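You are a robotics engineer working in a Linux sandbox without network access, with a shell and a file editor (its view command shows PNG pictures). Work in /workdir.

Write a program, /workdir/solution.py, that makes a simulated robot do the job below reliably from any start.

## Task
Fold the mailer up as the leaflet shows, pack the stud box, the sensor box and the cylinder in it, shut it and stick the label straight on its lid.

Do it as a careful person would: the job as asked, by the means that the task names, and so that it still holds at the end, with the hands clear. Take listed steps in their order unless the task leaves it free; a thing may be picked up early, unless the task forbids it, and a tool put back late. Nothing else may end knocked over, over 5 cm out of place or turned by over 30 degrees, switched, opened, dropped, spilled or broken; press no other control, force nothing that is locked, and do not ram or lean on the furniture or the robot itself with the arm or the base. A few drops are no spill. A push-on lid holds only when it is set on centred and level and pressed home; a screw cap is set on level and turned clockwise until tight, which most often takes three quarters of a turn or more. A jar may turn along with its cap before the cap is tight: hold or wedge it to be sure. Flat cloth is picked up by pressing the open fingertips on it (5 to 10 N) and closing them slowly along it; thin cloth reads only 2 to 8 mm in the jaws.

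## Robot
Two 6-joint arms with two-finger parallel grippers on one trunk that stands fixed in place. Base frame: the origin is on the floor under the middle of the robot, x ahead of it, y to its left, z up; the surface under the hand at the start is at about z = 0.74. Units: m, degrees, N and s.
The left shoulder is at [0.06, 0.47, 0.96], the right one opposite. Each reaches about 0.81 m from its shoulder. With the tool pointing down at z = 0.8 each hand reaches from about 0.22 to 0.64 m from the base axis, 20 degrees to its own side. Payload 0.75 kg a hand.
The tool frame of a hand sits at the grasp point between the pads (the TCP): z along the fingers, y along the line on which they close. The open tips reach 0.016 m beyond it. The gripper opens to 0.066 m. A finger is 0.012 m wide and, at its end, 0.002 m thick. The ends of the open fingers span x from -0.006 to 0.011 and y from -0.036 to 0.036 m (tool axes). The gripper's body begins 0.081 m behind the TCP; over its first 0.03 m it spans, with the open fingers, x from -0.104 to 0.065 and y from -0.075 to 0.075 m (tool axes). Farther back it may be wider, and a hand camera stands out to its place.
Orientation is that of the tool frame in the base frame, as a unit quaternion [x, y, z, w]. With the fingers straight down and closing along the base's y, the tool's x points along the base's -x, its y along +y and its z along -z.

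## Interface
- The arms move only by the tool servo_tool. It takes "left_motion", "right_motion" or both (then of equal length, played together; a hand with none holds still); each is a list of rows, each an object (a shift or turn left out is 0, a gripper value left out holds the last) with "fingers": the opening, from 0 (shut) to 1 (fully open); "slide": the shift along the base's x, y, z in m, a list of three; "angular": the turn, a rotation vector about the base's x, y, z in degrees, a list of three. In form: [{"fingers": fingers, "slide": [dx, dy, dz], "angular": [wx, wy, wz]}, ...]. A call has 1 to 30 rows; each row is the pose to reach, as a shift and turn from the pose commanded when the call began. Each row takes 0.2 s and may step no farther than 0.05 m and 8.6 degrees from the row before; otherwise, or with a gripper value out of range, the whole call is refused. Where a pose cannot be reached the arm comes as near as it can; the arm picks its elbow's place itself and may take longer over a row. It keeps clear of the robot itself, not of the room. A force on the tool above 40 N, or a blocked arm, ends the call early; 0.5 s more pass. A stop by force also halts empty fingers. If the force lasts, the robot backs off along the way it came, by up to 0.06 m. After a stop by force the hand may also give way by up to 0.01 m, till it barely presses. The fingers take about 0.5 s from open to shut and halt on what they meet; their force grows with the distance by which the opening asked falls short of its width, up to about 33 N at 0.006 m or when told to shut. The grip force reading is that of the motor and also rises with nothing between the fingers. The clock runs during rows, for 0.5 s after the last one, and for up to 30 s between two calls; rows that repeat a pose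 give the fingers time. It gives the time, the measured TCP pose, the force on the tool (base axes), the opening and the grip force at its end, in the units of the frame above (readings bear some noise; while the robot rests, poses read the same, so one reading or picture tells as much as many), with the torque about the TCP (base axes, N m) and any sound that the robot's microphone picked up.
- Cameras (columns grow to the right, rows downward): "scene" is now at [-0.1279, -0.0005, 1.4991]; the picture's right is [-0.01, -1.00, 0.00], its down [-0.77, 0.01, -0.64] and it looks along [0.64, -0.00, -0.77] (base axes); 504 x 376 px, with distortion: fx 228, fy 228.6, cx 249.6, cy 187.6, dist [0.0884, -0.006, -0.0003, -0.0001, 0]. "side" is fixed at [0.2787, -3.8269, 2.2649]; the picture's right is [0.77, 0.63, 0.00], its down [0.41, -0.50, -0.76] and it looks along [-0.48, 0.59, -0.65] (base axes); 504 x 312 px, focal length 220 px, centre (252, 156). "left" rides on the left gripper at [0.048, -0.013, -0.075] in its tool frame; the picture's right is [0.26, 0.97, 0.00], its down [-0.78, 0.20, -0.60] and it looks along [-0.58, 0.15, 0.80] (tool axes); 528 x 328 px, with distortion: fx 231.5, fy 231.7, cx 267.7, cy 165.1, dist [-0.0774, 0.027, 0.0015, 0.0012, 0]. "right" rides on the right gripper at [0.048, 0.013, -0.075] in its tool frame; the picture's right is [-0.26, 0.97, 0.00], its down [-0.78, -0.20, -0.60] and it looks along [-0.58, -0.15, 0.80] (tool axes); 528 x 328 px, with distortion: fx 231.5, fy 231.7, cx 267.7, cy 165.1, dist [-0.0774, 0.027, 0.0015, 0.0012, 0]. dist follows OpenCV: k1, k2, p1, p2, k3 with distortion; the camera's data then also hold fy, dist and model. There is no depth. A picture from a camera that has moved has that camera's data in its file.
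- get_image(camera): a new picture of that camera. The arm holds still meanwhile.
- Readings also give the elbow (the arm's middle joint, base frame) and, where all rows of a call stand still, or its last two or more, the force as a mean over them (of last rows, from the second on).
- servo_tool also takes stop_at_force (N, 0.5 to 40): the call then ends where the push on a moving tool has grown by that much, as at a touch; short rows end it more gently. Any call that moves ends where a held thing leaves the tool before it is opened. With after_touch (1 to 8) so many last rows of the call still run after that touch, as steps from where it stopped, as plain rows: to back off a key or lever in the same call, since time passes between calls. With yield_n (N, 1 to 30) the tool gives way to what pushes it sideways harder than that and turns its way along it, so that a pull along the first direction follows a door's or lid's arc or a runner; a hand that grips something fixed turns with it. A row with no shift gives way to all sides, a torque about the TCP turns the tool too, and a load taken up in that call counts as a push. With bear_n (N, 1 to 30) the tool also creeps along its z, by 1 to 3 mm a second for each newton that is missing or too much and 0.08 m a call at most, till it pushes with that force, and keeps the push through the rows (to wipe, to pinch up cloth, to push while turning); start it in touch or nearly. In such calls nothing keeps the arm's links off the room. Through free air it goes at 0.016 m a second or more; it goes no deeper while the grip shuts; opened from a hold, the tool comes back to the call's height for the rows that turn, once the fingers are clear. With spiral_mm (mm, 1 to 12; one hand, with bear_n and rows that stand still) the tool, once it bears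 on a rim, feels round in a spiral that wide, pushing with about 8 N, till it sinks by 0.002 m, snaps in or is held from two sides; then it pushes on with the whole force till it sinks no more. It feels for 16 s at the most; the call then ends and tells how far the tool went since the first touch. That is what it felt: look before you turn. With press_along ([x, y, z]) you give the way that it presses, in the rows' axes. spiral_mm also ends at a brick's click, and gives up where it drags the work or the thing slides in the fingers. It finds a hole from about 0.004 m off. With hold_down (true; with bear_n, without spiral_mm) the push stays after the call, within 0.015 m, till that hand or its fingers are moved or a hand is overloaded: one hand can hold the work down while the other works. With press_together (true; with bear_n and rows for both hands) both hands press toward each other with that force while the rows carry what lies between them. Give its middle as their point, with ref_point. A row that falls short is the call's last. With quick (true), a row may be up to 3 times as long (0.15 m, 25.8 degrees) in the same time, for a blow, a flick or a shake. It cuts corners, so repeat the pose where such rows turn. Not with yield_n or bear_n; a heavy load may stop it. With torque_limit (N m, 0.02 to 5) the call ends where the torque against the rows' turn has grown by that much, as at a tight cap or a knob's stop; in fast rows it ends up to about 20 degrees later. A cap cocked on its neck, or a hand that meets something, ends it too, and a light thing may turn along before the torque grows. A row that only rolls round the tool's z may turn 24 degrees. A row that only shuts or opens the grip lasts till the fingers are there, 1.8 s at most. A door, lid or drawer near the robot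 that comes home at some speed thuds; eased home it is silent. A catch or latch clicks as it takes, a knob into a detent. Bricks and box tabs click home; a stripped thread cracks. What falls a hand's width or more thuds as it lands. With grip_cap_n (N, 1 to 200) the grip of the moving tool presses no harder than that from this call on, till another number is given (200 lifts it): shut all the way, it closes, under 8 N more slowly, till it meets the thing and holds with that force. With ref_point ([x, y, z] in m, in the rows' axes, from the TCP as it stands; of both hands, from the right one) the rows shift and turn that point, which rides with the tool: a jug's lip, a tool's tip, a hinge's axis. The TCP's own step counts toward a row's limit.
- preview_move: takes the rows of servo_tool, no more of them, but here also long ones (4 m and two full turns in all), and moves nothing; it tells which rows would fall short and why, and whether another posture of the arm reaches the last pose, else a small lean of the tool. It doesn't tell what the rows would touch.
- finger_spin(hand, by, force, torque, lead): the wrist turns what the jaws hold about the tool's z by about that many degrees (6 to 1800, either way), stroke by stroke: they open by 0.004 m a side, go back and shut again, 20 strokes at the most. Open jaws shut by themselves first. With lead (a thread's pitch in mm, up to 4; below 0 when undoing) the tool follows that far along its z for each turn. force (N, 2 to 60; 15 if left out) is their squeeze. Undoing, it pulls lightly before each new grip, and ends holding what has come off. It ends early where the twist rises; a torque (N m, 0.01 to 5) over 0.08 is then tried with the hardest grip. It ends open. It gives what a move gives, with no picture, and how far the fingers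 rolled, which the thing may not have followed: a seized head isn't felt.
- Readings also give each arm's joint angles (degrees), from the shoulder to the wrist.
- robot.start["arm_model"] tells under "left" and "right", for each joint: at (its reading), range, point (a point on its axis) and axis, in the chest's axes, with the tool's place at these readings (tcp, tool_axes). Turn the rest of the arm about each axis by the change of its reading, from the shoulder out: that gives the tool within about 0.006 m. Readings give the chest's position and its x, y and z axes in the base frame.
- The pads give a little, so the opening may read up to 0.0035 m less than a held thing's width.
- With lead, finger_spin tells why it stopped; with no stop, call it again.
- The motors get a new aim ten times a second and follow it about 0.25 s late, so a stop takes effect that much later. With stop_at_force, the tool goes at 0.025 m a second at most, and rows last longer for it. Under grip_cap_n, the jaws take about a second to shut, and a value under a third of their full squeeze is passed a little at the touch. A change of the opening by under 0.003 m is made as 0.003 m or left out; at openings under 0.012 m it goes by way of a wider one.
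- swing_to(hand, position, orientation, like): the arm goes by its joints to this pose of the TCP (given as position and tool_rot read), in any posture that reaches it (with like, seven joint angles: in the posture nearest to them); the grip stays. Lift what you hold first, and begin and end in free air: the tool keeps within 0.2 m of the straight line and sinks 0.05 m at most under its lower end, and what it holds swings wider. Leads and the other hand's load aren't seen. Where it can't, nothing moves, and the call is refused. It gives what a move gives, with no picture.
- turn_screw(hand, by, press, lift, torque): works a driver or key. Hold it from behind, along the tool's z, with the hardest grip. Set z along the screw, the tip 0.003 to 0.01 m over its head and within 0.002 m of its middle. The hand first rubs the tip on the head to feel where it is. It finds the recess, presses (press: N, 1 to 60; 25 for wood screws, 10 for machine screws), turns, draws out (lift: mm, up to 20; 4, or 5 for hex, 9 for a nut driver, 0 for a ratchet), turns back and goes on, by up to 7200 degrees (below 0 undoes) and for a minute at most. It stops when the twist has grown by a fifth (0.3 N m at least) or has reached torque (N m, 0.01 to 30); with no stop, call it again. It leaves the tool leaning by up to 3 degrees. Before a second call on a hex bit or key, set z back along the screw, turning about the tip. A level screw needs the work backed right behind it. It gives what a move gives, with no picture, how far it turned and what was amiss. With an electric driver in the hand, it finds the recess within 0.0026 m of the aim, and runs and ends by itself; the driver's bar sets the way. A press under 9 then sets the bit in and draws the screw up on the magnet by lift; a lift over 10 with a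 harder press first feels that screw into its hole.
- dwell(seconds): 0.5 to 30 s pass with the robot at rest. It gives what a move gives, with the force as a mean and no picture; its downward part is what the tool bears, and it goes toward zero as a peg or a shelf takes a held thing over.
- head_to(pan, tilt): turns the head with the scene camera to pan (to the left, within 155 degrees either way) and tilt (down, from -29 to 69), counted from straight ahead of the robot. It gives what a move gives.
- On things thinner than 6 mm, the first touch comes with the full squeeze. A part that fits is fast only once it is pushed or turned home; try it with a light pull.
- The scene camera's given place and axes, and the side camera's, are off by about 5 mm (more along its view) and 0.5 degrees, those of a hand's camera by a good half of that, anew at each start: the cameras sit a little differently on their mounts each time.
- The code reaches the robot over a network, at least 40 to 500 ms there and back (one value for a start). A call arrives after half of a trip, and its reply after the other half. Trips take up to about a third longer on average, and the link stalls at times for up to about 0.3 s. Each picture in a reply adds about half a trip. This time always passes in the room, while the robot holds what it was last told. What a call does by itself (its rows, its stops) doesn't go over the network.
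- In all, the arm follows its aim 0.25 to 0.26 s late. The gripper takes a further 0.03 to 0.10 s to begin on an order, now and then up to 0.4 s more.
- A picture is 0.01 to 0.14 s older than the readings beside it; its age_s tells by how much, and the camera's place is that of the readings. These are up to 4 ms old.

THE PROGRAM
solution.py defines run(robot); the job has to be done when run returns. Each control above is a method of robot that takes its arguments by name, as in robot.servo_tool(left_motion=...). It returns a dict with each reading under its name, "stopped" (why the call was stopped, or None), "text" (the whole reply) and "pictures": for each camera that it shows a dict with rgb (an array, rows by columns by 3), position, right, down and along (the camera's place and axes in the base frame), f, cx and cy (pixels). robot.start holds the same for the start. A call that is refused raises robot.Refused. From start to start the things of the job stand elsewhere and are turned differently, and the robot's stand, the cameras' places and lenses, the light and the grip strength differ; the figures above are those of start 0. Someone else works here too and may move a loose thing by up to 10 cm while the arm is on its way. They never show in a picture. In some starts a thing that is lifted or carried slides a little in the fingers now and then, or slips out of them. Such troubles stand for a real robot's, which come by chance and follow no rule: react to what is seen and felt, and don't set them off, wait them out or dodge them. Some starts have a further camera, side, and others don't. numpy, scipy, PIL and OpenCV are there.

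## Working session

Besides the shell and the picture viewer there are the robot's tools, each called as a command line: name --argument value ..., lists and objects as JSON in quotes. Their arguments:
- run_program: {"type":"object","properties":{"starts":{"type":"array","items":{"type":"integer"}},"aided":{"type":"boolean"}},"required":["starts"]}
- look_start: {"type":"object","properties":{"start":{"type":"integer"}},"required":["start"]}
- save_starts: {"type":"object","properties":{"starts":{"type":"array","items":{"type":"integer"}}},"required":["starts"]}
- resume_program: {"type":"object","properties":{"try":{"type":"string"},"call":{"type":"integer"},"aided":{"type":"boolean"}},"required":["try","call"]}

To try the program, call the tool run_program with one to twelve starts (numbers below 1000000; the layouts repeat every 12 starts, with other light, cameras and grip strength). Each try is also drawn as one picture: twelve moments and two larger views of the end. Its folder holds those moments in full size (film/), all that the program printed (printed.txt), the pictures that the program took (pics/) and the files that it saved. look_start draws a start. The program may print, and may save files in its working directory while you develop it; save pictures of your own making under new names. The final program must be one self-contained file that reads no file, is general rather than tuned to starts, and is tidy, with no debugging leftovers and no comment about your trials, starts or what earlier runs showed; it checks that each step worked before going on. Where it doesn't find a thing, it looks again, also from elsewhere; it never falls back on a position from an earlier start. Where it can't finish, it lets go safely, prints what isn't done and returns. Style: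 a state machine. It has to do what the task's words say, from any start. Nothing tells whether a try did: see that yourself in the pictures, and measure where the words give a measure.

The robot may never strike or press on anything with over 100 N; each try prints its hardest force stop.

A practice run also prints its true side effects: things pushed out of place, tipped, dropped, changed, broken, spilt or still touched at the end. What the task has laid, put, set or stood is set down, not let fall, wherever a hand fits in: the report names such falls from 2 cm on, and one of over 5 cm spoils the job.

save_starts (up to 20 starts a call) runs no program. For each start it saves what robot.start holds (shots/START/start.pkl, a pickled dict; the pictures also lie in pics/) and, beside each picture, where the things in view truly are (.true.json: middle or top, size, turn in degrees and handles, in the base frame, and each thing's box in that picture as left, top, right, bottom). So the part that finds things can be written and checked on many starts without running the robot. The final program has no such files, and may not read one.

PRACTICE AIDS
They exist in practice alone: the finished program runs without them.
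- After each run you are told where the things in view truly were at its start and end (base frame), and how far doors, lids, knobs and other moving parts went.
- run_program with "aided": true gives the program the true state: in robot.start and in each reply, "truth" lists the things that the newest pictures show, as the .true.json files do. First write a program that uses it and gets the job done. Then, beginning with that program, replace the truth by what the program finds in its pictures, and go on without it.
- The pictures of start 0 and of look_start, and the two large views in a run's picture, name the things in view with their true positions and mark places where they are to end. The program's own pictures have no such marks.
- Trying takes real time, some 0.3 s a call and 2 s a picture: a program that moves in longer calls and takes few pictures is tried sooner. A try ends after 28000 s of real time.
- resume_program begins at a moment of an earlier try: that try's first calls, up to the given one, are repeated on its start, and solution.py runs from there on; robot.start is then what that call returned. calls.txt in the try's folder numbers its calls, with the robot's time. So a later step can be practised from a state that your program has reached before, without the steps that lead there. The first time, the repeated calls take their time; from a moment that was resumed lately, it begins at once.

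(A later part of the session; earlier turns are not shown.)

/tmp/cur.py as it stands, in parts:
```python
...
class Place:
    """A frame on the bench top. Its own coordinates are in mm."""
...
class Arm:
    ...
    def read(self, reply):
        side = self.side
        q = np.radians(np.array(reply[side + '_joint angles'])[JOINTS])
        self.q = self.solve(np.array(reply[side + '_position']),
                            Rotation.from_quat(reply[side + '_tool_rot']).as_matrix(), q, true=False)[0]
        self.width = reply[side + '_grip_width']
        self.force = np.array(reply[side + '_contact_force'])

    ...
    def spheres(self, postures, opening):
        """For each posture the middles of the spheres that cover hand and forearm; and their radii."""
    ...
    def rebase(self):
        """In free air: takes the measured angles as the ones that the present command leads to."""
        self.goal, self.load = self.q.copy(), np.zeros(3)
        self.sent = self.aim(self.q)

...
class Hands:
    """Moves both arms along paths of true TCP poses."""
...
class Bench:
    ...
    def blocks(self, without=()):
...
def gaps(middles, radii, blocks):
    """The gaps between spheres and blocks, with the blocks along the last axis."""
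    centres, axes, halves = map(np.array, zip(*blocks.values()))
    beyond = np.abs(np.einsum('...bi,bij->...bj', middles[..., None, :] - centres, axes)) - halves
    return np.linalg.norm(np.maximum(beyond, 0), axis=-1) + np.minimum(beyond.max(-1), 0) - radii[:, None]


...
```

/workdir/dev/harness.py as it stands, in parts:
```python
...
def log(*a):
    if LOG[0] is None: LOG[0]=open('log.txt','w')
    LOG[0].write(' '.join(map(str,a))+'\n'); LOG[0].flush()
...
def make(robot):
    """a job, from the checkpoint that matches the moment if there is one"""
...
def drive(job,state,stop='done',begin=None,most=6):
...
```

```bash
cd /workdir && tail -125 runs/107_start198/calls.txt | cut -c1-130 | head -70; cat build.sh; cat dev/e42.py | head -40; ls dev
```

```text
623 1153.9 s servo_tool
624 1155.4 s servo_tool
625 1155.5 s get_image
626 1157.1 s servo_tool
627 1158.1 s servo_tool
628 1159.2 s servo_tool
629 1160.2 s servo_tool
630 1161.9 s servo_tool
631 1164.9 s servo_tool
632 1166.4 s servo_tool
633 1167.8 s servo_tool
634 1170.5 s servo_tool
635 1170.6 s get_image
636 1175.2 s servo_tool
637 1176.3 s servo_tool
638 1179.8 s servo_tool
639 1179.9 s get_image
640 1180.1 s get_image
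641 1180.3 s get_image
642 1181.2 s get_image
643 1181.4 s get_image
644 1182.9 s servo_tool
645 1184.0 s servo_tool
646 1185.0 s servo_tool
647 1186.2 s servo_tool
648 1187.7 s servo_tool
649 1188.7 s servo_tool
650 1190.3 s servo_tool
651 1191.7 s servo_tool
652 1193.2 s servo_tool
653 1194.3 s servo_tool
654 1195.7 s servo_tool
655 1195.9 s get_image
656 1196.1 s get_image
657 1196.3 s get_image
658 1197.1 s get_image
659 1197.4 s get_image
660 1198.8 s servo_tool
661 1199.9 s servo_tool
662 1200.9 s servo_tool
663 1202.0 s servo_tool
664 1203.7 s servo_tool
665 1204.7 s servo_tool
666 1206.1 s servo_tool
667 1207.6 s servo_tool
668 1209.1 s servo_tool
669 1210.1 s servo_tool
670 1211.6 s servo_tool
671 1211.8 s get_image
672 1212.0 s get_image
673 1212.2 s get_image
674 1213.0 s get_image
675 1213.2 s get_image
676 1214.7 s servo_tool
677 1215.8 s servo_tool
678 1217.2 s servo_tool
679 1218.3 s servo_tool
680 1219.7 s servo_tool
681 1221.2 s servo_tool
682 1224.1 s servo_tool
683 1227.7 s servo_tool
684 1228.9 s servo_tool
685 1230.0 s servo_tool
686 1231.0 s servo_tool
687 1232.3 s servo_tool
688 1233.7 s servo_tool
689 1235.0 s servo_tool
690 1236.0 s servo_tool
691 1237.5 s servo_tool
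692 1240.8 s servo_tool
#!/bin/bash
cd /workdir; cat src/*.py dev/harness.py "$1" > solution.py && python3 -c "import ast;ast.parse(open('solution.py').read())"
RESUME=[('099_start156',465)]
DROP={'stud box':85,'sensor box':None,'cylinder':None}

a0.py
a1.py
a2.py
c1.py
c10.py
c2.py
c20.py
c21.py
c3.py
c30.py
c31.py
c32.py
c33.py
c34.py
c35.py
c4.py
c5.py
c6.py
c7.py
c8.py
c9.py
cals.pkl
check.py
clear.py
drop.py
dry.py
ds.py
e1.py
e10.py
e11.py
e12.py
e13.py
e14.py
e15.py
e16.py
e17.py
e18.py
e19.py
e2.py
e20.py
e21.py
e22.py
e23.py
e24.py
e25.py
e26.py
e27.py
e28.py
e3.py
e30.py
e31.py
e32.py
e33.py
e34.py
e4.py
e40.py
e41.py
e42.py
e5.py
e6.py
e7.py
e8.py
e9.py
flat.py
harness.py
kin.py
lg.sh
lib.py
locks.sh
r.sh
r187.py
r188.py
rep.py
show.py
show2.py
st1.py
sub.py
t1.py
t2.py
top.py
v1.py
v10.py
v11.py
v12.py
v13.py
v14.py
v15.py
v16.py
v2.py
v3.py
v30.py
v31.py
v32.py
v33.py
v34.py
v35.py
v36.py
v37.py
v38.py
v39.py
v4.py
v40.py
v41.py
v42.py
v43.py
v44.py
v45.py
v5.py
v50.py
v51.py
v6.py
v7.py
v8.py
v9.py
vis.py
```

```bash
cd /workdir && sed -n 200,286p src/20_arm.py; grep -n "def move_box" -A22 src/90_job.py; cat dev/r188.py | head -40; sed -n 1,60p dev/rep.py; ls runs/107_start198
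```

```text
        for poses in zip(*paths.values()):
            legs = {side: (last[side][0] + last[side][1] @ TIP, p + R @ TIP, unspin(R @ last[side][1].T))
                    for side, (p, R) in zip(paths, poses)}
            counts.append(1 + int(max(max(np.linalg.norm(b - a) / (0.2 * speed), np.degrees(np.linalg.norm(turn)) / 5.5)
                                      for a, b, turn in legs.values())))
            for side, (a, b, turn) in legs.items():
                for f in np.arange(1, counts[-1] + 1) / counts[-1]:
                    plans[side].append(self.arms[side].stretch(a + (b - a) * f, spin(turn * f) @ last[side][1], plans[side][-1]))
            last = dict(zip(paths, poses))
        return {side: plan[1:] for side, plan in plans.items()}, counts

    def play(self, plans, fingers=None, loads=None, **options):
        """Moves through motor angles. For each hand, fingers and loads give a value, or values in turn."""
        fingers, loads = fingers or {}, loads or {}
        count = max(map(len, plans.values()))
        aims = [{} for _ in range(count)]
        for side, plan in plans.items():
            arm = self.arms[side]
            marks = np.vstack([arm.load, loads.get(side, arm.load)])
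            widths = np.atleast_1d(fingers.get(side, np.nan))
            for i, aim in enumerate(aims):
                force = np.array([np.interp((i + 1) / count, np.linspace(0, 1, len(marks)), m) for m in marks.T])
                aim[side] = (*arm.advance(plan[-(-(i + 1) * len(plan) // count) - 1], force), widths[min(i, len(widths) - 1)])
        aims.append(aims[-1])
        self.stops = 0
        while aims:
            aims = aims[self.send(aims, **options):]

    def send(self, aims, carrying=False, stride=0.045, **options):
        """Sends as many aims (pose and opening, by hand) as fit into one call. Gives the number that are done."""
        first = last = {side: self.arms[side].sent for side in aims[0]}
        call, source = {side + '_motion': [] for side in first}, []
        for i, aim in enumerate(aims):
            ways = {s: (aim[s][0] - last[s][0], unspin(aim[s][1] @ last[s][1].T)) for s in aim}
            parts = 1 + min(29, int(max(max(np.linalg.norm(shift) / stride, np.linalg.norm(turn) / 0.14)
                                        for shift, turn in ways.values())))
            if len(source) + parts > 30:
                break
            for side, (shift, turn) in ways.items():
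                for f in np.arange(1, parts + 1) / parts:
                    row = {'slide': (last[side][0] + f * shift - first[side][0]).tolist(),
                           'angular': np.degrees(unspin(spin(f * turn) @ last[side][1] @ first[side][1].T)).tolist()}
                    if np.isfinite(aim[side][2]):
                        row['fingers'] = float(np.clip(aim[side][2] / FULL_OPENING, 0, 1))
                    call[side + '_motion'].append(row)
                self.arms[side].sent = aim[side][:2]
            source, last = source + [i] * parts, aim
        self.take(self.robot.servo_tool(**call, **options))
        stopped = self.reply['stopped'] or 'out of reach' * ('approached as far' in self.reply['text'])
        if not stopped:
            return source[-1] + 1
        wanted = {side: copy.copy(arm) for side, arm in self.arms.items()}
        for side in SIDES if self.reply['stopped'] else first:
            self.arms[side].slack = np.zeros(6)
            self.arms[side].rebase()
        row = re.search(r'row (\d+)', stopped)
        jolted = any(side + ' hand' in stopped for side in SIDES if side not in first)
        self.stops += 1
        if row and self.stops < 5 and (jolted or 'left the tool' in stopped and not carrying):
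            for side, arm in self.arms.items():
                arm.goal, arm.load, arm.slack = wanted[side].goal, wanted[side].load, wanted[side].slack
                for aim in aims:
                    aim.setdefault(side, (*wanted[side].sent, np.nan))
            return min(source[min(int(row[1]), len(source)) - 1], len(aims) - 1)
        raise Trouble('a move was cut short (%s)' % stopped)

    def settle(self, sides, within=1.2 * MM, tries=3):
        """In free air: corrects the arms till their fingertips are on their goals."""
        goals = {side: self.arms[side].goal for side in sides}
        for attempt in range(tries + 1):
            off = {side: [goals[side]] for side in sides if np.linalg.norm(self.arms[side].miss()) > within}
            for side in sides:
                self.arms[side].rebase()
            if not off or attempt == tries:
                break
            self.play(off)

    def allows(self, side, postures):
        """Whether the robot would let an arm go through these postures."""
        arm = self.arms[side]
        aims = [arm.aim(q) for q in [*np.linspace(arm.goal, postures[0], 7)[1:-1], *postures]]
        rows = [{'slide': (p - arm.sent[0]).tolist(), 'angular': np.degrees(unspin(R @ arm.sent[1].T)).tolist()} for p, R in aims]
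        short = re.search(r'fall short: row ([\d, ]+)', self.robot.preview_move(**{side + '_motion': rows})['text'])
        return not short or max(map(int, re.findall(r'\d+', short[1]))) <= len(rows) - len(postures)

    def dwell(self, seconds):
        self.take(self.robot.dwell(seconds=seconds))
549:    def move_box(self):
550-        """Slides the shut box to where the label can be laid on it."""
551-        hand, way = self.left, LABELLING.origin - self.mailer.place.origin
552-        if np.linalg.norm(way) > 15 * MM:
553-            if self.grasp:
554-                holder, hand = (self.left, self.right)[::SIGN[self.grasp.side]]
555-                holder.shift([0, 0, 50], [0, 150, 50])
556-            slide_box(hand.at(Thing(Place(self.mailer.place.x, self.mailer.place.y, 0, LID_TOP * MM))), way / MM)
557-            self.mailer.place = self.mailer.place.shifted(*way[:2], 0)
558-            self.look(hand, lid=90)
559-        return 'lay label' if self.grasp else 'take label'
560-
561-    def move_feeder(self):
562-        """Makes room at a feeder that stands close to the robot; only once, so that it stays near its place."""
563-        if self.visits['move feeder'] > 1:
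564-            raise Trouble('the label is out of reach')
565-        nudge_feeder(self.right.at(Thing(self.bench.feeder)))
566-        return 'take label'
567-
568-    def take_label(self):
569-        self.rest()
570-        self.find_label()
571-        grasp, label = self.label_grasp(), self.bench.label
exec(open('/workdir/dev/rep.py').read())
import re
P='runs/105_start187/pics/%03d_left.png'
bal=view(P%7,66).bench_balance()
for n in (570,580,592,577):
    v=view(P%n,47,bal); m=np.zeros(v.gray.shape,np.uint8); pl=Place(.507,.253,-26.5)
    cv2.fillConvexPoly(m,np.round(v.project(pl.world([[-15,-12,16],[37,-12,16],[37,12,16],[-15,12,16]]))).astype(np.int32),1)
    print(n,np.round(np.percentile(v.tint[m>0],[10,50,75,90]),3).tolist(),np.percentile(v.gray[m>0],[10,50,90]))
for d in sorted(glob.glob('runs/101_start*')+glob.glob('runs/105_start*')):
    F=sorted(glob.glob(d+'/pics/*.png'),key=lambda f:int(re.search(r'(\d+)_\w+\.png',f)[1])); K=[f.split('_')[-1][:-4] for f in F]
    L=[f for f,k in zip(F,K) if k=='left']; v0=view(L[1],66); bal=v0.bench_balance()
    S=[F[i] for i in range(1,len(F)) if K[i]=='left' and K[i-1]!='scene']
    out=[]
    for f in (L[2],S[-1]):
        v=view(f,50,bal); t=v.tint; m=cv2.erode(((t>.1)&(t<.42)&(v.gray>30)&(v.clear>0)).astype(np.uint8),np.ones((9,9)))>0
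        out.append(np.round(np.percentile(t[m],[3,10,50,90]),2).tolist())
    print(d[-3:],np.round(bal,2).tolist(),out)
exec(open('/workdir/dev/lib.py').read())
class FA:
    def __init__(s,j,w,side='left'):
        s.c=np.array(j['position']); s.R=Rotation.from_matrix(np.array([j['right'],j['down'],j['along']]).T).as_matrix(); s.width=w*MM; s.q=np.zeros(6); s.side=side
    def camera(s,*a): return s.c,s.R
    def pose(s,*a): R=s.R@CAMERA_AXES[s.side].T; return s.c-R@CAMERA_AT[s.side],R
def view(f,w,bal=1.0):
    j=json.load(open(f[:-4]+'.json')); j['rgb']=cv2.imread(f)[...,::-1]; return View(j,{'left':FA(j,w)},'left',bal)
def draw(v,name,places):
    im=np.clip(v.rgb[...,::-1]*1.6,0,255).astype(np.uint8).copy(); c=v.colour('orange' if name=='sensor box' else 'plain')
    cm=np.dstack([np.clip(-c,0,1)*160,np.clip(c,0,1)*255,(1-v.clear)*90]).astype(np.uint8).copy()
    for p,col in zip(places,[(0,255,255),(0,0,255),(255,0,255)]):
        if p:
            l,w,h=ITEMS[name]
            for z in (0,h):
                for I in (im,cm): cv2.polylines(I,[np.round(v.project(p.world([[-l/2,-w/2,z],[l/2,-w/2,z],[l/2,w/2,z],[-l/2,w/2,z]]))).astype(np.int32)],True,col,1)
    return np.vstack([im[:200,130:400],cm[:200,130:400]])
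calls.txt
film
film.png
pics
printed.txt
solution.py
```

```bash
cd /workdir && cat dev/harness.py | cut -c1-200; cat dev/a1.py; sed -n 560,622p runs/107_start198/calls.txt | awk '{printf "%s:%s ", $1,$4} END{print ""}'
```

```text
# ================= development harness
import pickle, os, sys, time, traceback
np.set_printoptions(precision=1, suppress=True, linewidth=200)
Place.__repr__ = lambda self: '(%.4f, %.4f, %.1f)' % (self.x, self.y, self.angle)
TRUE={'back wall':'back','front wall':'front','lid':'lid','tuck flap':'flap','outer wall':'outer','wall top':'top','inner wall':'inner','lid wing':'wing'}
def short(n): return ''.join(w[0] for w in n.split()).capitalize() if ' ' in n else n[:2]
LOG=[None]
def log(*a):
    if LOG[0] is None: LOG[0]=open('log.txt','w')
    LOG[0].write(' '.join(map(str,a))+'\n'); LOG[0].flush()
class Spy:
    def __init__(s,robot,n=0): s.r=robot; s.start=robot.start; s.Refused=robot.Refused; s.n=n; s.truth={}; s.fresh={}; s.note(robot.start); s.t=0
    def note(s,r):
        if 'truth' in r:
            s.fresh={t['name']:dict(t,n=s.n) for t in r['truth']}; s.truth.update(s.fresh)
        s.t=r.get('time_s',getattr(s,'t',0))
    def __getattr__(s,k):
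        f=getattr(s.r,k)
        def g(**kw):
            s.n+=1; r=f(**kw); s.note(r)
            if k=='get_image': c=kw['camera']; PICS.append((c,{k:(np.asarray(v,np.uint8) if k=='rgb' else v) for k,v in r['pictures'][c].items()},{h:(a.q,a.width) for h,a in JOB[0].hands.arms.items()}
            if 'text' in r:
                for l in r['text'].split('\n'):
                    if not l.startswith(('left_','right_','chest','head','time','taken','truth')) and 'allow a turn' not in l and 'would fall short' not in l: log('   [%d] %s'%(s.n,l[:170]))
            return r
        return g
OFF=[0,0]
def tplace(t,turn=0): return Place(t['centre'][0]+OFF[0],t['centre'][1]+OFF[1],wrap(t['yaw']+turn))
def tc(t): return np.array(t['centre'])+[*OFF,0]
def tfolds(truth):
    o={}
    for n,t in truth.items():
        if 'now' in t and n.startswith('mailer '):
            n=n[7:]; p=''
            if n.startswith(('left','right')): p,n=n.split(' ',1); p+=' '
            o[p+TRUE.get(n,n)]=t['now']
    return o
LAST={}
def tell(job,tag=''):
    H=job.hands; spy=H.robot; place=job.mailer.place; s=''
    if place is None: return log(spy.n,tag)
    m=spy.fresh.get('mailer')
    if m: s='m(%.0f,%.0f,%.0f,a%.0f,t%.0f)'%(*place.local(tc(m)),wrap(m['yaw']+90-place.angle),m['tilt'])
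    f=tfolds(spy.truth); ch={k:v for k,v in f.items() if abs(v-LAST.get(k,0))>=2}; LAST.update(ch)
    log('%d %s'%(spy.n,tag),s,' '.join('%s=%.0f'%(short(k),v) for k,v in sorted(ch.items())),'|',
          ' '.join('%s(%.0f,%.0f,%.0f)e(%.0f,%.0f,%.0f)f(%.0f,%.0f,%.0f)w%.0f'%(h[0],*place.local(H[h].tip()),*(H[h].miss()@place.R*1000),*(H[h].force@place.R),H[h].width*1000) for h in MOVED))
MOVED=[]
PICS=[]
def dump(job,tag,extra=None):
    b=job.bench; spy=job.hands.robot
    P=lambda p:p and (p.x,p.y,p.angle,p.rise)
    pickle.dump(dict(tag=tag,n=spy.n,views=list(PICS),truth=dict(spy.truth),mailer=P(b.mailer.place),folds=dict(b.folds),label=P(b.label.place),locked=set(b.locked),
        items={k:P(v.place) for k,v in b.items.items()},arms={h:(a.q,a.cal,a.width,a.load) for h,a in job.hands.arms.items()},extra=extra,bal=job.eyes.balances,se=job.eyes.scene_error),open('see_%04d.
def spy_eyes(job):
    spy=job.hands.robot; E=job.eyes
    def vs(p,name,turn=0):
        t=spy.truth.get(name)
        if not p or not t: return '%s'%p
        return '%s true(%.0f,%.0f,%.0f,a%.1f,t%.0f)%s'%(p,*p.local(tc(t)),wrap(t['yaw']+turn-p.angle,180),t['tilt'],'' if t.get('n',0)>spy.n-8 else ' stale')
    def hook(name,after):
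        f=getattr(E,name)
        def g(*a,**k):
            r=f(*a,**k); after(r,*a,**k); return r
        setattr(E,name,g)
    def cal(r,views):
        p=job.mailer.place
        if 'mailer' in spy.truth: t=spy.truth['mailer']; OFF[:]=p.x-t['centre'][0],p.y-t['centre'][1]
        log('  cal',vs(p,'mailer',90),'off',np.array(OFF)*1000,*[np.degrees(job.hands[h].cal[:6]) for h in SIDES]); dump(job,'cal')
    def item(r,name,views,*a,**k):
        log('  item',spy.n,name,len(views),vs(r,name))
        if PICS: dump(job,'item',name)
    def label(r,views,*a,**k):
        log('  label',spy.n,[v.name for v in views],vs(r,'label',90),r and '%.0f'%(r.rise*1000)); dump(job,'label')
    hook('calibrate',cal); hook('find_item',item); hook('find_label',label); hook('find_label_close',lambda r,v,a:label(r,[v]))
    hook('find_held_label',lambda r,v,a,g:(log('  heldlabel',spy.n,r and a.relative(r),vs(a,'label',90)),dump(job,'heldlabel',((a.x,a.y,a.angle,a.rise),g))))
    hook('find_blank',lambda r,v:log('  blank',vs(r,'mailer',90)))
    hook('find_held',lambda r,n,s,g:(log('  held',n,r),dump(job,'helditem',(n,g))))
    see=E.see_mailer
    def see_mailer(changed):
        b=job.bench; before=(b.mailer.place,dict(b.folds))
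        try: see(changed)
        finally:
            after=(b.mailer.place,dict(b.folds)); b.mailer.place=before[0]; b.folds.update(before[1]); dump(job,'mailer',changed); b.mailer.place=after[0]; b.folds.update(after[1])
        tf=tfolds({k:v for k,v in spy.truth.items() if v.get('n',0)>=spy.n-4}); f=dict(b.folds); MOVED[:]=[]
        for s in SIDES:
            if s+' top' in tf and s+' inner' in tf: tf[s+' inner']+=tf[s+' top']-f[s+' top']; tf[s+' top']=f[s+' top']
        tell(job,'SEE %s '%b.mailer.place+' '.join('%s%s:%.0f'%('!'*bool(abs(f[n]-tf.get(n,f[n]))>8),short(n),f[n])+('/%.0f'%tf[n] if abs(f[n]-tf.get(n,f[n]))>3 else '') for n in f if n in changed and
    E.see_mailer=see_mailer
def freeze(o):
    if isinstance(o,(Place,Thing,Arm,Bench,LabelGrasp)): return ('@',type(o).__name__,freeze(vars(o)))
    if isinstance(o,dict): return {k:freeze(v) for k,v in o.items()}
    if isinstance(o,(list,tuple)): return type(o)(freeze(v) for v in o)
    return o
def thaw(o):
    if isinstance(o,tuple) and len(o)==3 and isinstance(o[0],str) and o[0]=='@':
        x=object.__new__(globals()[o[1]]); vars(x).update(thaw(o[2])); return x
    if isinstance(o,dict): return {k:thaw(v) for k,v in o.items()}
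    if isinstance(o,(list,tuple)): return type(o)(thaw(v) for v in o)
    return o
def save(job,state):
    keep={k:v for k,v in vars(job).items() if k not in('hands','bench','eyes','mailer','folds','left','right','both')}
    eyes={k:v for k,v in vars(job.eyes).items() if k in('balances','scene_error')}
    pickle.dump(freeze(dict(state=state,n=job.hands.robot.n,arms=job.hands.arms,bench=job.bench,keep=keep,eyes=eyes,clicks=job.hands.clicks,off=OFF,truth=job.hands.robot.truth,sig=sig(job.hands.reply)
def sig(r): return tuple(r['left_position'])+tuple(r['right_position'])
JOB=[None]
def make(robot):
    """a job, from the checkpoint that matches the moment if there is one"""
    import glob
    job=JOB[0]=Job(Spy(robot)); state='survey'
    if robot.start.get('time_s',1)>0.5 and RESUME:
        fs=['/workdir/runs/%s/ck_%04d.pkl'%r for r in RESUME]
        for f in [min(fs,key=lambda f:np.abs(np.subtract(pickle.load(open(f,'rb'))['sig'],sig(robot.start))).sum())]:
            log('resumed',f); d=thaw(pickle.load(open(f,'rb'))); state=d['state']; job.hands.robot.n=d['n']; job.hands.clicks=d['clicks']; OFF[:]=d.get('off',[0,0])
            job.hands.robot.truth={**d['truth'],**job.hands.robot.truth}
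            for h in SIDES: vars(job.hands[h]).update(vars(d['arms'][h]))
            b=d['bench']; job.mailer.place=b.mailer.place; job.folds.update(b.folds)
            vars(job.bench).update({k:v for k,v in vars(b).items() if k not in('mailer','folds')}); vars(job).update(d['keep']); vars(job.eyes).update(d['eyes']); job.visits=collections.Counter(job.vi
    spy_eyes(job)
    play=Hands.play
    def played(self,plans,*a,**k):
        MOVED[:]=list(plans); who=[f.name for f in traceback.extract_stack()[:-1] if f.name not in('play','played','stay','<lambda>','go','move','shift')][-2:]
        w=''
        if job.mailer.place:
            B=job.bench.blocks(['bench','label',*PANELS])
            for h,plan in plans.items():
                g=gaps(*self[h].spheres(plan,self[h].width),B).min((0,1))
                w+=''.join(' !%s:%s %.0f'%(h[0],n,x*1000) for n,x in zip(B,g) if x<-.004 and not (n in ITEMS and ('item' in ''.join(who) or 'room' in ''.join(who) or 'pack' in ''.join(who))))
        try: play(self,plans,*a,**k)
        finally:
            if self.stops: MOVED[:]=SIDES
            if w or 'settle' not in who: tell(job,'.'.join(who)+w)
    Hands.play=played
    return job,state
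RESUME=None
def drive(job,state,stop='done',begin=None,most=6):
    global print
    state=begin or state; path=[]; t0=time.time(); real=print; spy=job.hands.robot
    def print(*a):
        real('@%d'%spy.n,*[str(x)[:110] for x in a]); log('TROUBLE',*a)
        if sys.exc_info()[0]: log(' '.join('%s:%d'%(f.name,f.lineno) for f in traceback.extract_tb(sys.exc_info()[2])))
    try:
        while state not in('done',stop):
            save(job,state); log('=== %s call %d t=%.0f'%(state,spy.n,spy.t)); path.append('%s@%d'%(state,spy.n))
            if sum(job.troubles.values())>most: raise Trouble('enough')
            state=job.step(state)
        save(job,state); path.append('%s@%d'%(state,spy.n))
    except Exception as e:
        log(traceback.format_exc()); path.append('FAIL@%d %r'%(spy.n,e))
        for c in ('scene','left','right'): spy.get_image(camera=c)
    real(' '.join(path[-3:]),'t=%.0f real=%.0f'%(spy.t,time.time()-t0))
def run(robot):
    drive(*make(robot))
560:servo_tool 561:servo_tool 562:servo_tool 563:servo_tool 564:servo_tool 565:servo_tool 566:servo_tool 567:get_image 568:get_image 569:get_image 570:servo_tool 571:servo_tool 572:servo_tool 573:servo_tool 574:dwell 575:servo_tool 576:servo_tool 577:servo_tool 578:servo_tool 579:get_image 580:get_image 581:get_image 582:servo_tool 583:servo_tool 584:servo_tool 585:servo_tool 586:servo_tool 587:servo_tool 588:servo_tool 589:servo_tool 590:servo_tool 591:servo_tool 592:servo_tool 593:servo_tool 594:servo_tool 595:servo_tool 596:servo_tool 597:servo_tool 598:servo_tool 599:servo_tool 600:get_image 601:get_image 602:get_image 603:servo_tool 604:servo_tool 605:get_image 606:servo_tool 607:servo_tool 608:servo_tool 609:servo_tool 610:servo_tool 611:servo_tool 612:servo_tool 613:servo_tool 614:servo_tool 615:servo_tool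 616:get_image 617:get_image 618:get_image 619:servo_tool 620:servo_tool 621:get_image 622:preview_move 
```

View /workdir/runs/107_start198/film.png

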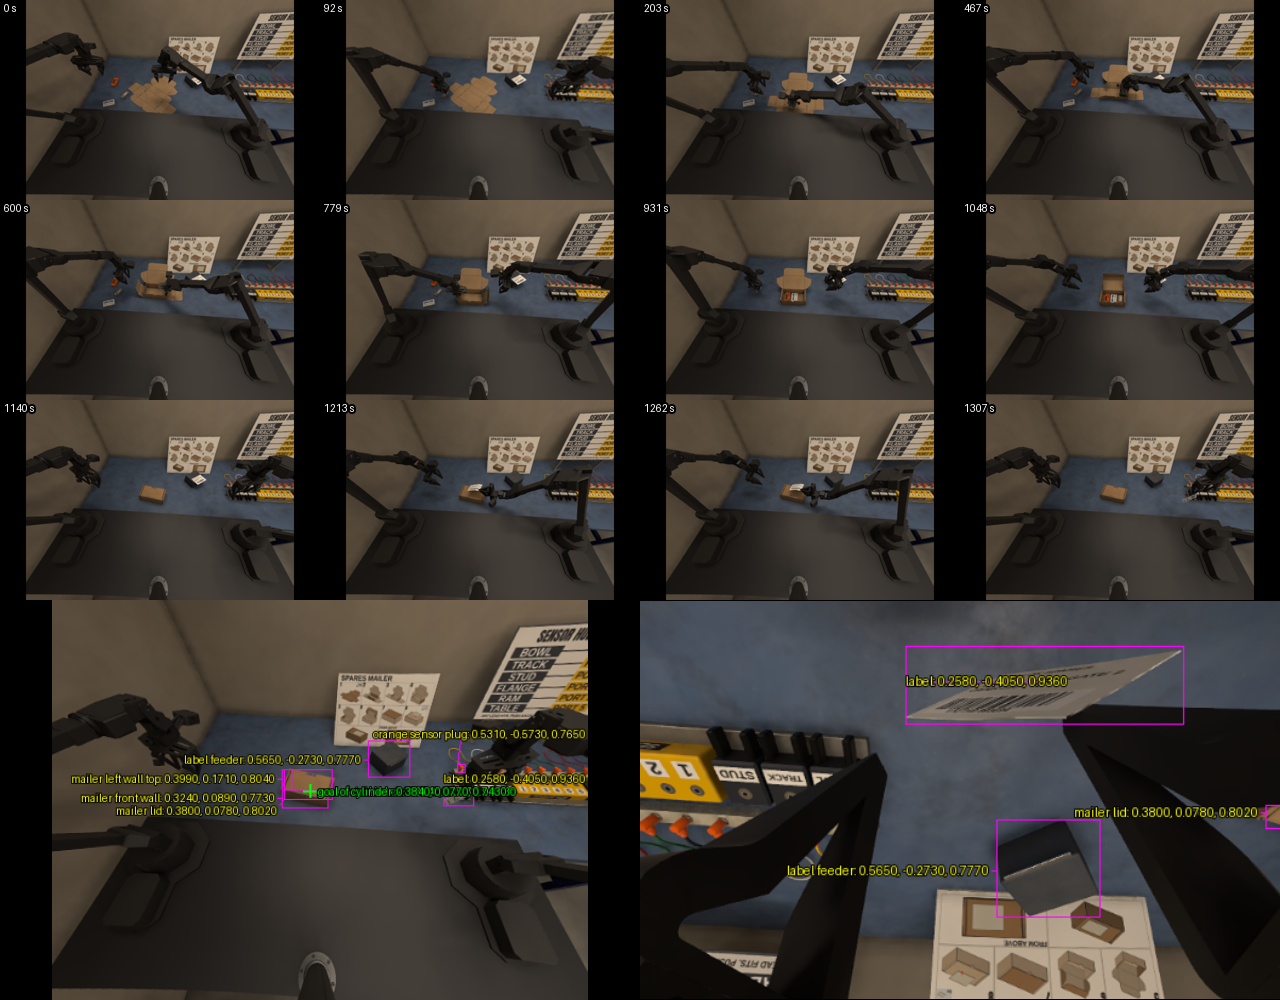

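```bash
cd /workdir && ./build.sh dev/a1.py; cat dev/a1.py; cat src/27_bench.py
```

```text
def run(robot):
    drive(*make(robot))


# ---------------------------------------------------------------- what stands on the bench, and ways round it

ITEMS = {'stud box': (85, 50, 18), 'sensor box': (95, 40, 16), 'cylinder': (80, 32, 16)}     # sizes in mm
LABEL = (76, 100)                             # along and across the feeder
FEEDER_HEIGHT = 75
FEEDER = ((-14.3, 103.7), (-60, 60), (-FEEDER_HEIGHT, 0))     # its extent from the middle of the label that it offers
SURROUNDINGS = {'deck': ((-300, 160), (-900, 900), (0, 185)), 'bench': ((-300, 1200), (-900, 900), (-300, 0)),
                'left base': ((0, 180), (380, 560), (0, 170)), 'right base': ((0, 180), (-560, -380), (0, 170)),
                'wall': ((0, 1200), (635, 900), (0, 900)), 'leaflet': ((675, 1200), (-500, 150), (0, 280)),
                'leaflet foot': ((620, 1200), (-500, 150), (0, 12)), 'clutter': ((370, 1200), (-900, -505), (0, 60))}


def stances(name):
    """The length, width and height of an item that lies flat, and of one that stands on its edge."""
    length, width, height = ITEMS[name]
    return (length, width, height), (length, height, width)


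class Thing:
    def __init__(self, place=None):
        self.place = place


def block(place, extent, R=np.eye(3), t=np.zeros(3)):
    """The middle, axes and half sizes of a block, from its extent in a frame on a thing."""
    low, high = np.array(extent, float).T
    return place.world(R @ (low + high) / 2 + t), place.R @ R, (high - low) / 2 * MM


class Bench:
    """Where the things are believed to be."""

    def __init__(self):
        self.mailer, self.label = Thing(), Thing()
        self.items = {name: Thing() for name in ITEMS}
        self.feeder = None
        self.folds = {name: 0.0 for name in PANELS}
        self.locked = set()                   # folds that cannot change any more

    def blocks(self, without=()):
        blocks = {name: block(Place(0, 0, 0), extent) for name, extent in SURROUNDINGS.items()}
        if self.feeder:
            blocks['feeder'] = block(self.feeder, FEEDER)
        if self.label.place:
            blocks['label'] = block(self.label.place, ((-38, 38), (-50, 50), (-1, 1)))
        for name, (length, width, height) in ITEMS.items():
            if self.items[name].place:
                blocks[name] = block(self.items[name].place, ((-length / 2, length / 2), (-width / 2, width / 2), (0, height)))
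        if self.mailer.place:
            for name, frame in panel_frames(self.folds).items():
                outline = np.array(PANELS[name][3])
                blocks[name] = block(self.mailer.place, [*zip(outline.min(0), outline.max(0)), (0, CARD)], *frame)
        return {name: b for name, b in blocks.items() if name not in without}


def gaps(middles, radii, blocks):
    """The gaps between spheres and blocks, with the blocks along the last axis."""
    centres, axes, halves = map(np.array, zip(*blocks.values()))
    beyond = np.abs(np.einsum('...bi,bij->...bj', middles[..., None, :] - centres, axes)) - halves
    return np.linalg.norm(np.maximum(beyond, 0), axis=-1) + np.minimum(beyond.max(-1), 0) - radii[:, None]


class Router:
    """Finds ways for one arm through free air."""

    def __init__(self, hands, side, blocks, opening):
        self.arm, self.blocks, self.opening = hands[side], blocks, opening
        other = hands['left' if side == 'right' else 'right']
        self.other = other.spheres(other.q, other.width)

    def room(self, postures):
        """For each posture the least gap to each block, and last to the other arm."""
        middles, radii = self.arm.spheres(postures, self.opening)
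        apart = np.linalg.norm(middles[:, :, None] - self.other[0][0], axis=-1) - radii[:, None] - self.other[1]
        return np.c_[gaps(middles, radii, self.blocks).min(1), apart.min((1, 2)) - 5 * MM]

    @staticmethod
    def leg(a, b):
        n = int(max(np.abs(b - a) / np.radians([3.5, 3.5, 5, 7, 7, 8]))) + 1
        return a + (b - a) * (np.arange(1, n + 1) / n)[:, None]

    def detours(self, q):
        """Postures near q with the hand drawn back, raised or moved to its own side."""
        p, R = self.arm.pose(q)
        found = [q]
        for back, up, out in itertools.product((0, 0.06), (0, 0.06, 0.14), (0, 0.07, 0.15)):
            if back or up or out:
                via, fine = self.arm.solve(p - back * R[:, 2] + [0, out * SIGN[self.arm.side], up], R, q)
                found += [via] * fine
        return found

    def route(self, start, goal, margin=20 * MM):
        """Rows of motor angles from one posture to another; near the ends, what room they have will do."""
        ends = self.room([start, goal])
        anchors = self.arm.spheres([start, goal], self.opening)[0]

        def free(a, b):
            rows = np.vstack([self.leg(a, (a + b) / 2), self.leg((a + b) / 2, b)])
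            away = np.linalg.norm(self.arm.spheres(rows, self.opening)[0][:, None] - anchors, axis=-1).max(-1)
            need = np.minimum((ends + 0.12 * away[..., None]).min(1) - 3 * MM, margin)
            return bool(np.all(self.room(rows) >= need))

        if free(start, goal):
            return list(self.leg(start, goal))
        firsts = [q for q in self.detours(start) if free(start, q)]
        lasts = [q for q in self.detours(goal) if free(q, goal)]
        rest = self.arm.reach(*rest_pose(self.arm.side))
        ways = [(start, a, b, goal) for a in firsts for b in lasts] + [(start, a, rest, b, goal) for a in firsts for b in lasts]
        for way in sorted(ways, key=lambda w: np.abs(np.diff(w, axis=0) * [2, 2, 2, 1, 1, 0.5]).max(1).sum()):
            if all(free(a, b) for a, b in zip(way[1:-2], way[2:-1])):
                return [q for a, b in zip(way, way[1:]) if a is not b for q in self.leg(a, b)]
        raise Trouble('the %s hand finds no free way' % self.arm.side)


def rest_pose(side):
    R = attitude(-20 * SIGN[side])
    return np.array([0.27, 0.43 * SIGN[side], 0.98]) - R @ TIP, R
```

run_program --starts '[198]' --aided true

```text
start 198: the program ran to its end; ended at 1256 s after 687 calls; force stops 0; side effects: none; picture: runs/108_start198/film.png
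truly, at the start (base frame, m): mailer middle [0.353, 0.106, 0.741], turned -125.0 degrees; stud box middle [0.276, 0.437, 0.749], turned -68.0 degrees; mailer inside top [0.356, 0.103, 0.743], turned -125.0 degrees; sensor box middle [0.508, 0.457, 0.748], turned -5.0 degrees; cylinder middle [0.37, 0.335, 0.748], turned 152.0 degrees; label middle [0.529, -0.3, 0.815], turned -53.0 degrees; mailer right back ear middle [0.355, -0.042, 0.741], turned to 0.0 degrees (shut 90.0, open 0.0); mailer right outer wall middle [0.278, -0.001, 0.741], turned to -0.0 degrees (shut 90.0, open 0.0); mailer back wall middle [0.425, 0.055, 0.741], turned to -0.0 degrees (shut 90.0, open 0.0); mailer right wall top middle [0.258, -0.03, 0.741], turned to 0.0 degrees (shut 90.0, open 0.0); mailer right lid wing middle [0.433, -0.085, 0.741], turned to 0.0 degrees (shut 90.0, open 0.0); mailer right inner wall middle [0.239, -0.058, 0.741], turned to 0.0 degrees (shut 90.0, open 0.0); mailer lid middle [0.496, 0.006, 0.741], turned to -0.0 degrees (shut 90.0, open 0.0); mailer right front ear middle [0.213, 0.057, 0.741], turned to -0.0 degrees (shut 90.0, open 0.0); mailer front wall middle [0.281, 0.156, 0.741], turned to 0.0 degrees (shut 90.0, open 0.0); mailer left back ear middle [0.492, 0.155, 0.741], turned to 0.0 degrees (shut 90.0, open 0.0)
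truly, at the end (base frame, m): mailer inside top [0.383, 0.083, 0.743], turned -96.0 degrees; label middle [0.377, 0.066, 0.804], turned -98.0 degrees; mailer left wall top middle [0.39, 0.178, 0.804], turned to 90.8 degrees (shut 90.0, open 0.0); mailer left outer wall middle [0.39, 0.181, 0.773], turned to 89.6 degrees (shut 90.0, open 0.0); mailer left lid wing middle [0.39, 0.168, 0.779], turned to 94.2 degrees (shut 90.0, open 0.0); orange sensor plug middle [0.531, -0.573, 0.765], turned -90.0 degrees; label feeder middle [0.565, -0.273, 0.777], turned -53.0 degrees; mailer front wall middle [0.323, 0.089, 0.773], turned to 89.4 degrees (shut 90.0, open 0.0); mailer lid middle [0.38, 0.083, 0.802], turned to 91.5 degrees (shut 90.0, open 0.0); mailer back wall middle [0.435, 0.077, 0.773], turned to 90.9 degrees (shut 90.0, open 0.0)
truly, parts that move: mailer right back ear turns from 90 (shut) to 0 (open) degrees: 0 at the start, -16.5 to 141.7 on the way, 89.5 at the end; mailer right outer wall turns from 90 (shut) to 0 (open) degrees: -0 at the start, -0.1 to 90.4 on the way, 89.6 at the end; mailer back wall turns from 90 (shut) to 0 (open) degrees: -0 at the start, -0 to 132.7 on the way, 90.9 at the end; mailer right wall top turns from 90 (shut) to 0 (open) degrees: 0 at the start, 0 to 99.5 on the way, 90.4 at the end; mailer right lid wing turns from 90 (shut) to 0 (open) degrees: 0 at the start, -3.6 to 172 on the way, 95.6 at the end; mailer right inner wall turns from 90 (shut) to 0 (open) degrees: 0 at the start, -2.9 to 110.3 on the way, 88.9 at the end; mailer lid turns from 90 (shut) to 0 (open) degrees: -0 at the start, -80.9 to 91.5 on the way, 91.5 at the end; mailer right front ear turns from 90 (shut) to 0 (open) degrees: -0 at the start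, -41.2 to 146.3 on the way, 89.5 at the end
press label@633 finish@677 done@687 t=1256 real=1451
```

```bash
cd /workdir && grep -n "=== take label" -A45 runs/108_start198/log.txt | cut -c1-170; ls runs/108_start198/ck_06* runs/108_start198/ck_05[5-9]*; cat dev/drop.py | head -30
```

```text
440:=== take label call 578 t=1076
441-579 rest.travel_to   | l(-87,348,240)e(-1,1,-0)f(4,-1,1)w66
442-580 rest.travel_to   | r(-53,-513,239)e(-1,-0,-1)f(5,2,0)w66
443-  label 581 ['scene'] (0.5336, -0.3005, 35.8) true(2,2,-0,a1.2,t0) 75
444-=== move box call 581 t=1085
445-582 travel.travel_to   | l(1,19,117)e(2,-1,1)f(-3,3,2)w50
446-583 slide_box.dab   | l(1,-0,80)e(1,-0,-0)f(-3,3,1)w50
447-584 slide_box.dab   | l(-1,-0,68)e(-1,-0,-0)f(1,0,4)w50
448-585 dab.press   | l(-0,-0,67)e(-0,-0,-1)f(0,1,15)w50
449-586 slide_box.drag   | l(42,3,67)e(-1,2,-1)f(-7,3,6)w50
450-587 let_go.relax   | l(42,4,68)e(-0,1,0)f(4,-4,-3)w50
451-588 drag.let_go   | l(41,4,116)e(-1,1,-1)f(-0,-0,-3)w50
452-589 travel.travel_to   | l(9,236,150)e(-2,0,-0)f(5,-0,-2)w66
453-592 SEE (0.3836, 0.0853, -6.7) li:90 ;   | 
454:=== take label call 592 t=1108
455-593 rest.travel_to   | l(-153,331,239)e(-0,2,-1)f(4,-0,0)w66
456-594 rest.travel_to   | r(-55,-526,240)e(-3,-1,-0)f(1,1,0)w66
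457-  label 595 ['scene'] (0.5336, -0.3005, 35.8) true(2,2,-0,a1.2,t0) 75
458-   [596] every row is in reach
459-597 travel.travel_to   | r(217,-442,96)e(-1,0,-2)f(-8,1,2)w26
460-  label 598 ['right'] (0.5301, -0.3033, 36.1) true(7,2,1,a0.9,t0) 74
461-599 step.take_label   | r(208,-436,86)e(-1,1,-6)f(9,0,-3)w26
462-603 step.take_label   | r(194,-415,74)e(-2,0,-4)f(8,-1,-2)w26
463-604 take_label.grip   | r(192,-413,83)e(-3,2,6)f(-10,-2,4)w0
464-605 take_label.grip   | r(192,-413,83)e(-3,2,6)f(-8,-3,3)w0
465-606 step.take_label   | r(192,-412,84)e(-4,3,-2)f(8,1,-2)w0
466-607 step.take_label   | r(193,-412,132)e(-2,3,-2)f(-0,1,-2)w0
467-  label 608 ['right'] None None
468-=== lay label call 608 t=1142
469-609 travel.travel_to   | r(-31,-56,144)e(-3,1,-2)f(3,3,-4)w0
470-611 travel.travel_to   | l(-8,236,149)e(-1,1,-1)f(-4,-0,0)w66
471-614 SEE (0.3832, 0.0873, -7.3)  ;   | 
472-  heldlabel 616 (0.0036, -0.0024, 0.5) (0.3813, 0.0654, -6.7) true(1,-4,62,a1.7,t25)
473-617 step.lay_label   | r(-30,-49,113)e(1,1,2)f(-1,-3,2)w0
474-621 step.lay_label   | r(-30,-54,73)e(2,1,2)f(-1,-1,-3)w0
475-622 travel.travel_to   | l(-2,10,115)e(-2,0,-1)f(-3,3,1)w50
476-623 lay_label.dab   | l(-3,1,79)e(-3,1,-1)f(1,1,2)w50
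477-627 lay_label.dab   | l(-1,-0,69)e(-1,-0,1)f(-3,2,2)w50
478-628 dab.press   | l(-0,-1,69)e(-0,-1,1)f(-1,2,9)w50
479-629 lay_label.grip   | r(-29,-52,77)e(3,2,6)f(0,0,-2)w6
480-630 step.lay_label   | r(-36,-79,92)e(1,-0,-1)f(1,4,-4)w6
481-631 step.lay_label   | r(-43,-122,151)e(1,-0,-1)f(2,4,-3)w6
482-632 let_go.relax   | l(-0,-1,68)e(0,-0,0)f(0,1,7)w50
483-633 lay_label.let_go   | l(1,31,128)e(2,1,1)f(4,-4,-2)w50
484-=== press label call 633 t=1179
485-634 travel.travel_to   | l(-10,235,151)e(-0,-1,1)f(4,-0,-2)w66
486-636 travel.travel_to   | r(51,-230,150)e(1,0,0)f(-0,2,-3)w66
487-639 SEE (0.3835, 0.0832, -6.3) li:89 ;   | 
488-  label 642 ['scene', 'left', 'right'] (0.3816, 0.0677, -8.0) true(1,1,-2,a0.0,t2) 66
489-643 travel.travel_to   | l(1,2,117)e(1,-2,1)f(-4,3,0)w50
490-644 press_label.dab   | l(1,-17,82)e(1,-1,2)f(-4,3,1)w50
491-646 press_label.dab   | l(-1,-16,68)e(-0,-0,0)f(1,0,3)w50
492-647 dab.press   | l(-1,-16,68)e(-1,-0,0)f(-0,1,7)w50
493-648 let_go.relax   | l(-1,-16,68)e(0,0,0)f(2,-1,4)w50
494-649 press_label.let_go   | l(-2,-16,83)e(-1,0,0)f(1,-0,-3)w50
495-650 press_label.dab   | l(-1,6,80)e(-2,1,-0)f(5,-4,-2)w50
496-652 press_label.dab   | l(2,3,70)e(1,-1,2)f(1,-1,1)w50
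497-653 dab.press   | l(2,3,68)e(2,-1,0)f(1,2,13)w50
498-654 let_go.relax   | l(5,2,69)e(3,-1,1)f(-4,4,1)w50
499-655 press_label.let_go   | l(4,2,82)e(2,-1,-0)f(0,1,-3)w50
runs/108_start198/ck_0555.pkl
runs/108_start198/ck_0578.pkl
runs/108_start198/ck_0581.pkl
runs/108_start198/ck_0592.pkl
runs/108_start198/ck_0608.pkl
runs/108_start198/ck_0633.pkl
runs/108_start198/ck_0677.pkl
runs/108_start198/ck_0687.pkl
def run(robot):
    job,state=make(robot); spy=job.hands.robot; go=Hand.go
    def where(tag):
        spy.get_image(camera='scene'); spy.dwell(seconds=.5); s=''
        for n in ITEMS:
            t=spy.truth.get(n)
            if t and t['n']>spy.n-12 and job.is_inside(Place(*tc(t)[:2],0),140): s+=' %s(%.0f,%.0f,%.0f,a%.0f,t%.0f)'%(n[:3],*job.mailer.place.local(tc(t)),wrap(t['yaw']-job.mailer.place.angle,180),t['tilt'])
        log('WHERE',tag,s,{n[:3]:'%.0f,%.0f,a%.0f'%(p.x*1000,p.y*1000,p.angle) for n,p in job.packed.items()})
    def dropping(self,*steps,**k):
        if k.get('speed')==150 and job.held and DROP.get(job.held.name) is not None:
            Y=DROP.pop(job.held.name); plan=self.trace(steps,TIP,150)[0]['left']
            ys=[job.mailer.place.local(self.arm.pose(q)[0])[1] for q in plan]; i=next((i for i,y in enumerate(ys) if y<Y),len(ys)-1)
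            plan=(plan+[plan[-1]]*2)[:i+2]; self.play({'left':plan},[0]*i+[job.held.size[1]+10]*2)
            raise Trouble('TEST DROP')
        return go(self,*steps,**k)
    Hand.go=dropping; pack=Job.pack
    def packing(self): where('pack'); return pack(self)
    Job.pack=packing
    drive(job,state,stop='take label',most=5)
```

```bash
cd /workdir && cat > dev/e43.py <<'E'
RESUME=[('108_start198',592)]
def run(robot):
    job,state=make(robot); spy=job.hands.robot
    for a in job.hands.arms.values(): a.read(robot.start); a.rebase()
    job.mailer.place=Place(.3835,.079,-12.5); spy.n=620
    ch=choose_label_grasp
    def chosen(*a):
        g=ch(*a); log('GRASP',g and vars(g)); return g
    globals()['choose_label_grasp']=chosen
    take=Hands.take
    def taken(self,r):
        take(self,r)
        if 'approached as far' in r['text']:
            log('FULL',[l for l in r['text'].split('\n') if 'approached' in l or 'fall' in l],r['right_joint angles'],r['right_position'])
            a=self['right']; B=job.bench.blocks(); g=gaps(*a.spheres([a.q,a.goal],0),B)
            log('GAPS',{n:(np.round(g[:,:,i].min(1)*1000).tolist(),int(g[1,:,i].argmin())) for i,n in enumerate(B) if g[:,:,i].min()<.06})
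    Hands.take=taken
    drive(job,'take label',stop='press label',most=1)
E
./build.sh dev/e43.py
```

```text
(no output)
```

resume_program --try "107_start198" --call 620 --aided true

```text
start 198: the program ran to its end; ended at 1239 s after 74 calls; force stops 0; side effects: spares label is still touched; picture: runs/109_start198/film.png
truly, at the start (base frame, m): mailer middle [0.353, 0.106, 0.741], turned -125.0 degrees; stud box middle [0.276, 0.437, 0.749], turned -68.0 degrees; mailer inside top [0.356, 0.103, 0.743], turned -125.0 degrees; sensor box middle [0.508, 0.457, 0.748], turned -5.0 degrees; cylinder middle [0.37, 0.335, 0.748], turned 152.0 degrees; label middle [0.529, -0.3, 0.815], turned -53.0 degrees; mailer right back ear middle [0.355, -0.042, 0.741], turned to 0.0 degrees (shut 90.0, open 0.0); mailer right outer wall middle [0.278, -0.001, 0.741], turned to -0.0 degrees (shut 90.0, open 0.0); mailer back wall middle [0.425, 0.055, 0.741], turned to -0.0 degrees (shut 90.0, open 0.0); mailer right wall top middle [0.258, -0.03, 0.741], turned to 0.0 degrees (shut 90.0, open 0.0); mailer right lid wing middle [0.433, -0.085, 0.741], turned to 0.0 degrees (shut 90.0, open 0.0); mailer right inner wall middle [0.239, -0.058, 0.741], turned to 0.0 degrees (shut 90.0, open 0.0); mailer lid middle [0.496, 0.006, 0.741], turned to -0.0 degrees (shut 90.0, open 0.0); mailer right front ear middle [0.213, 0.057, 0.741], turned to -0.0 degrees (shut 90.0, open 0.0); mailer front wall middle [0.281, 0.156, 0.741], turned to 0.0 degrees (shut 90.0, open 0.0); mailer left back ear middle [0.492, 0.155, 0.741], turned to 0.0 degrees (shut 90.0, open 0.0)
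truly, at the end (base frame, m): mailer inside top [0.385, 0.078, 0.743], turned -101.0 degrees; label middle [0.369, 0.064, 0.824], turned -103.0 degrees; mailer right wall top middle [0.362, -0.014, 0.805], turned to 89.7 degrees (shut 90.0, open 0.0); mailer right lid wing middle [0.365, -0.005, 0.779], turned to 95.0 degrees (shut 90.0, open 0.0); mailer lid middle [0.381, 0.079, 0.802], turned to 91.4 degrees (shut 90.0, open 0.0); mailer right outer wall middle [0.361, -0.018, 0.773], turned to 89.6 degrees (shut 90.0, open 0.0); mailer front wall middle [0.325, 0.09, 0.773], turned to 89.4 degrees (shut 90.0, open 0.0); mailer tuck flap middle [0.328, 0.09, 0.772], turned to 88.1 degrees (shut 90.0, open 0.0); mailer left lid wing middle [0.398, 0.162, 0.779], turned to 95.0 degrees (shut 90.0, open 0.0); mailer left wall top middle [0.399, 0.172, 0.804], turned to 92.3 degrees (shut 90.0, open 0.0); mailer left inner wall middle [0.398, 0.169, 0.773], turned to 87.1 degrees (shut 90.0, open 0.0); mailer left outer wall middle [0.4, 0.176, 0.773], turned to 89.6 degrees (shut 90.0, open 0.0); label feeder middle [0.565, -0.273, 0.777], turned -53.0 degrees
truly, parts that move: mailer right back ear turns from 90 (shut) to 0 (open) degrees: 0 at the start, -20.5 to 142 on the way, 89.5 at the end; mailer right outer wall turns from 90 (shut) to 0 (open) degrees: -0 at the start, -0.1 to 90.4 on the way, 89.6 at the end; mailer back wall turns from 90 (shut) to 0 (open) degrees: -0 at the start, -0 to 131.9 on the way, 90.8 at the end; mailer right wall top turns from 90 (shut) to 0 (open) degrees: 0 at the start, -4.9 to 98.8 on the way, 89.7 at the end; mailer right lid wing turns from 90 (shut) to 0 (open) degrees: 0 at the start, -1.6 to 172 on the way, 95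 at the end; mailer right inner wall turns from 90 (shut) to 0 (open) degrees: 0 at the start, 0 to 110.1 on the way, 89.7 at the end; mailer lid turns from 90 (shut) to 0 (open) degrees: -0 at the start, -79.2 to 91.5 on the way, 91.4 at the end; mailer right front ear turns from 90 (shut) to 0 (open) degrees: -0 at the start, -35.5 to 145.8 on the way, 89.5 at the end
@659 lay label: a move was cut short (out of reach)
@688 lay label: a move was cut short (out of reach)
lay label@675 move box@691 FAIL@691 Trouble('enough') t=1239 real=115
```

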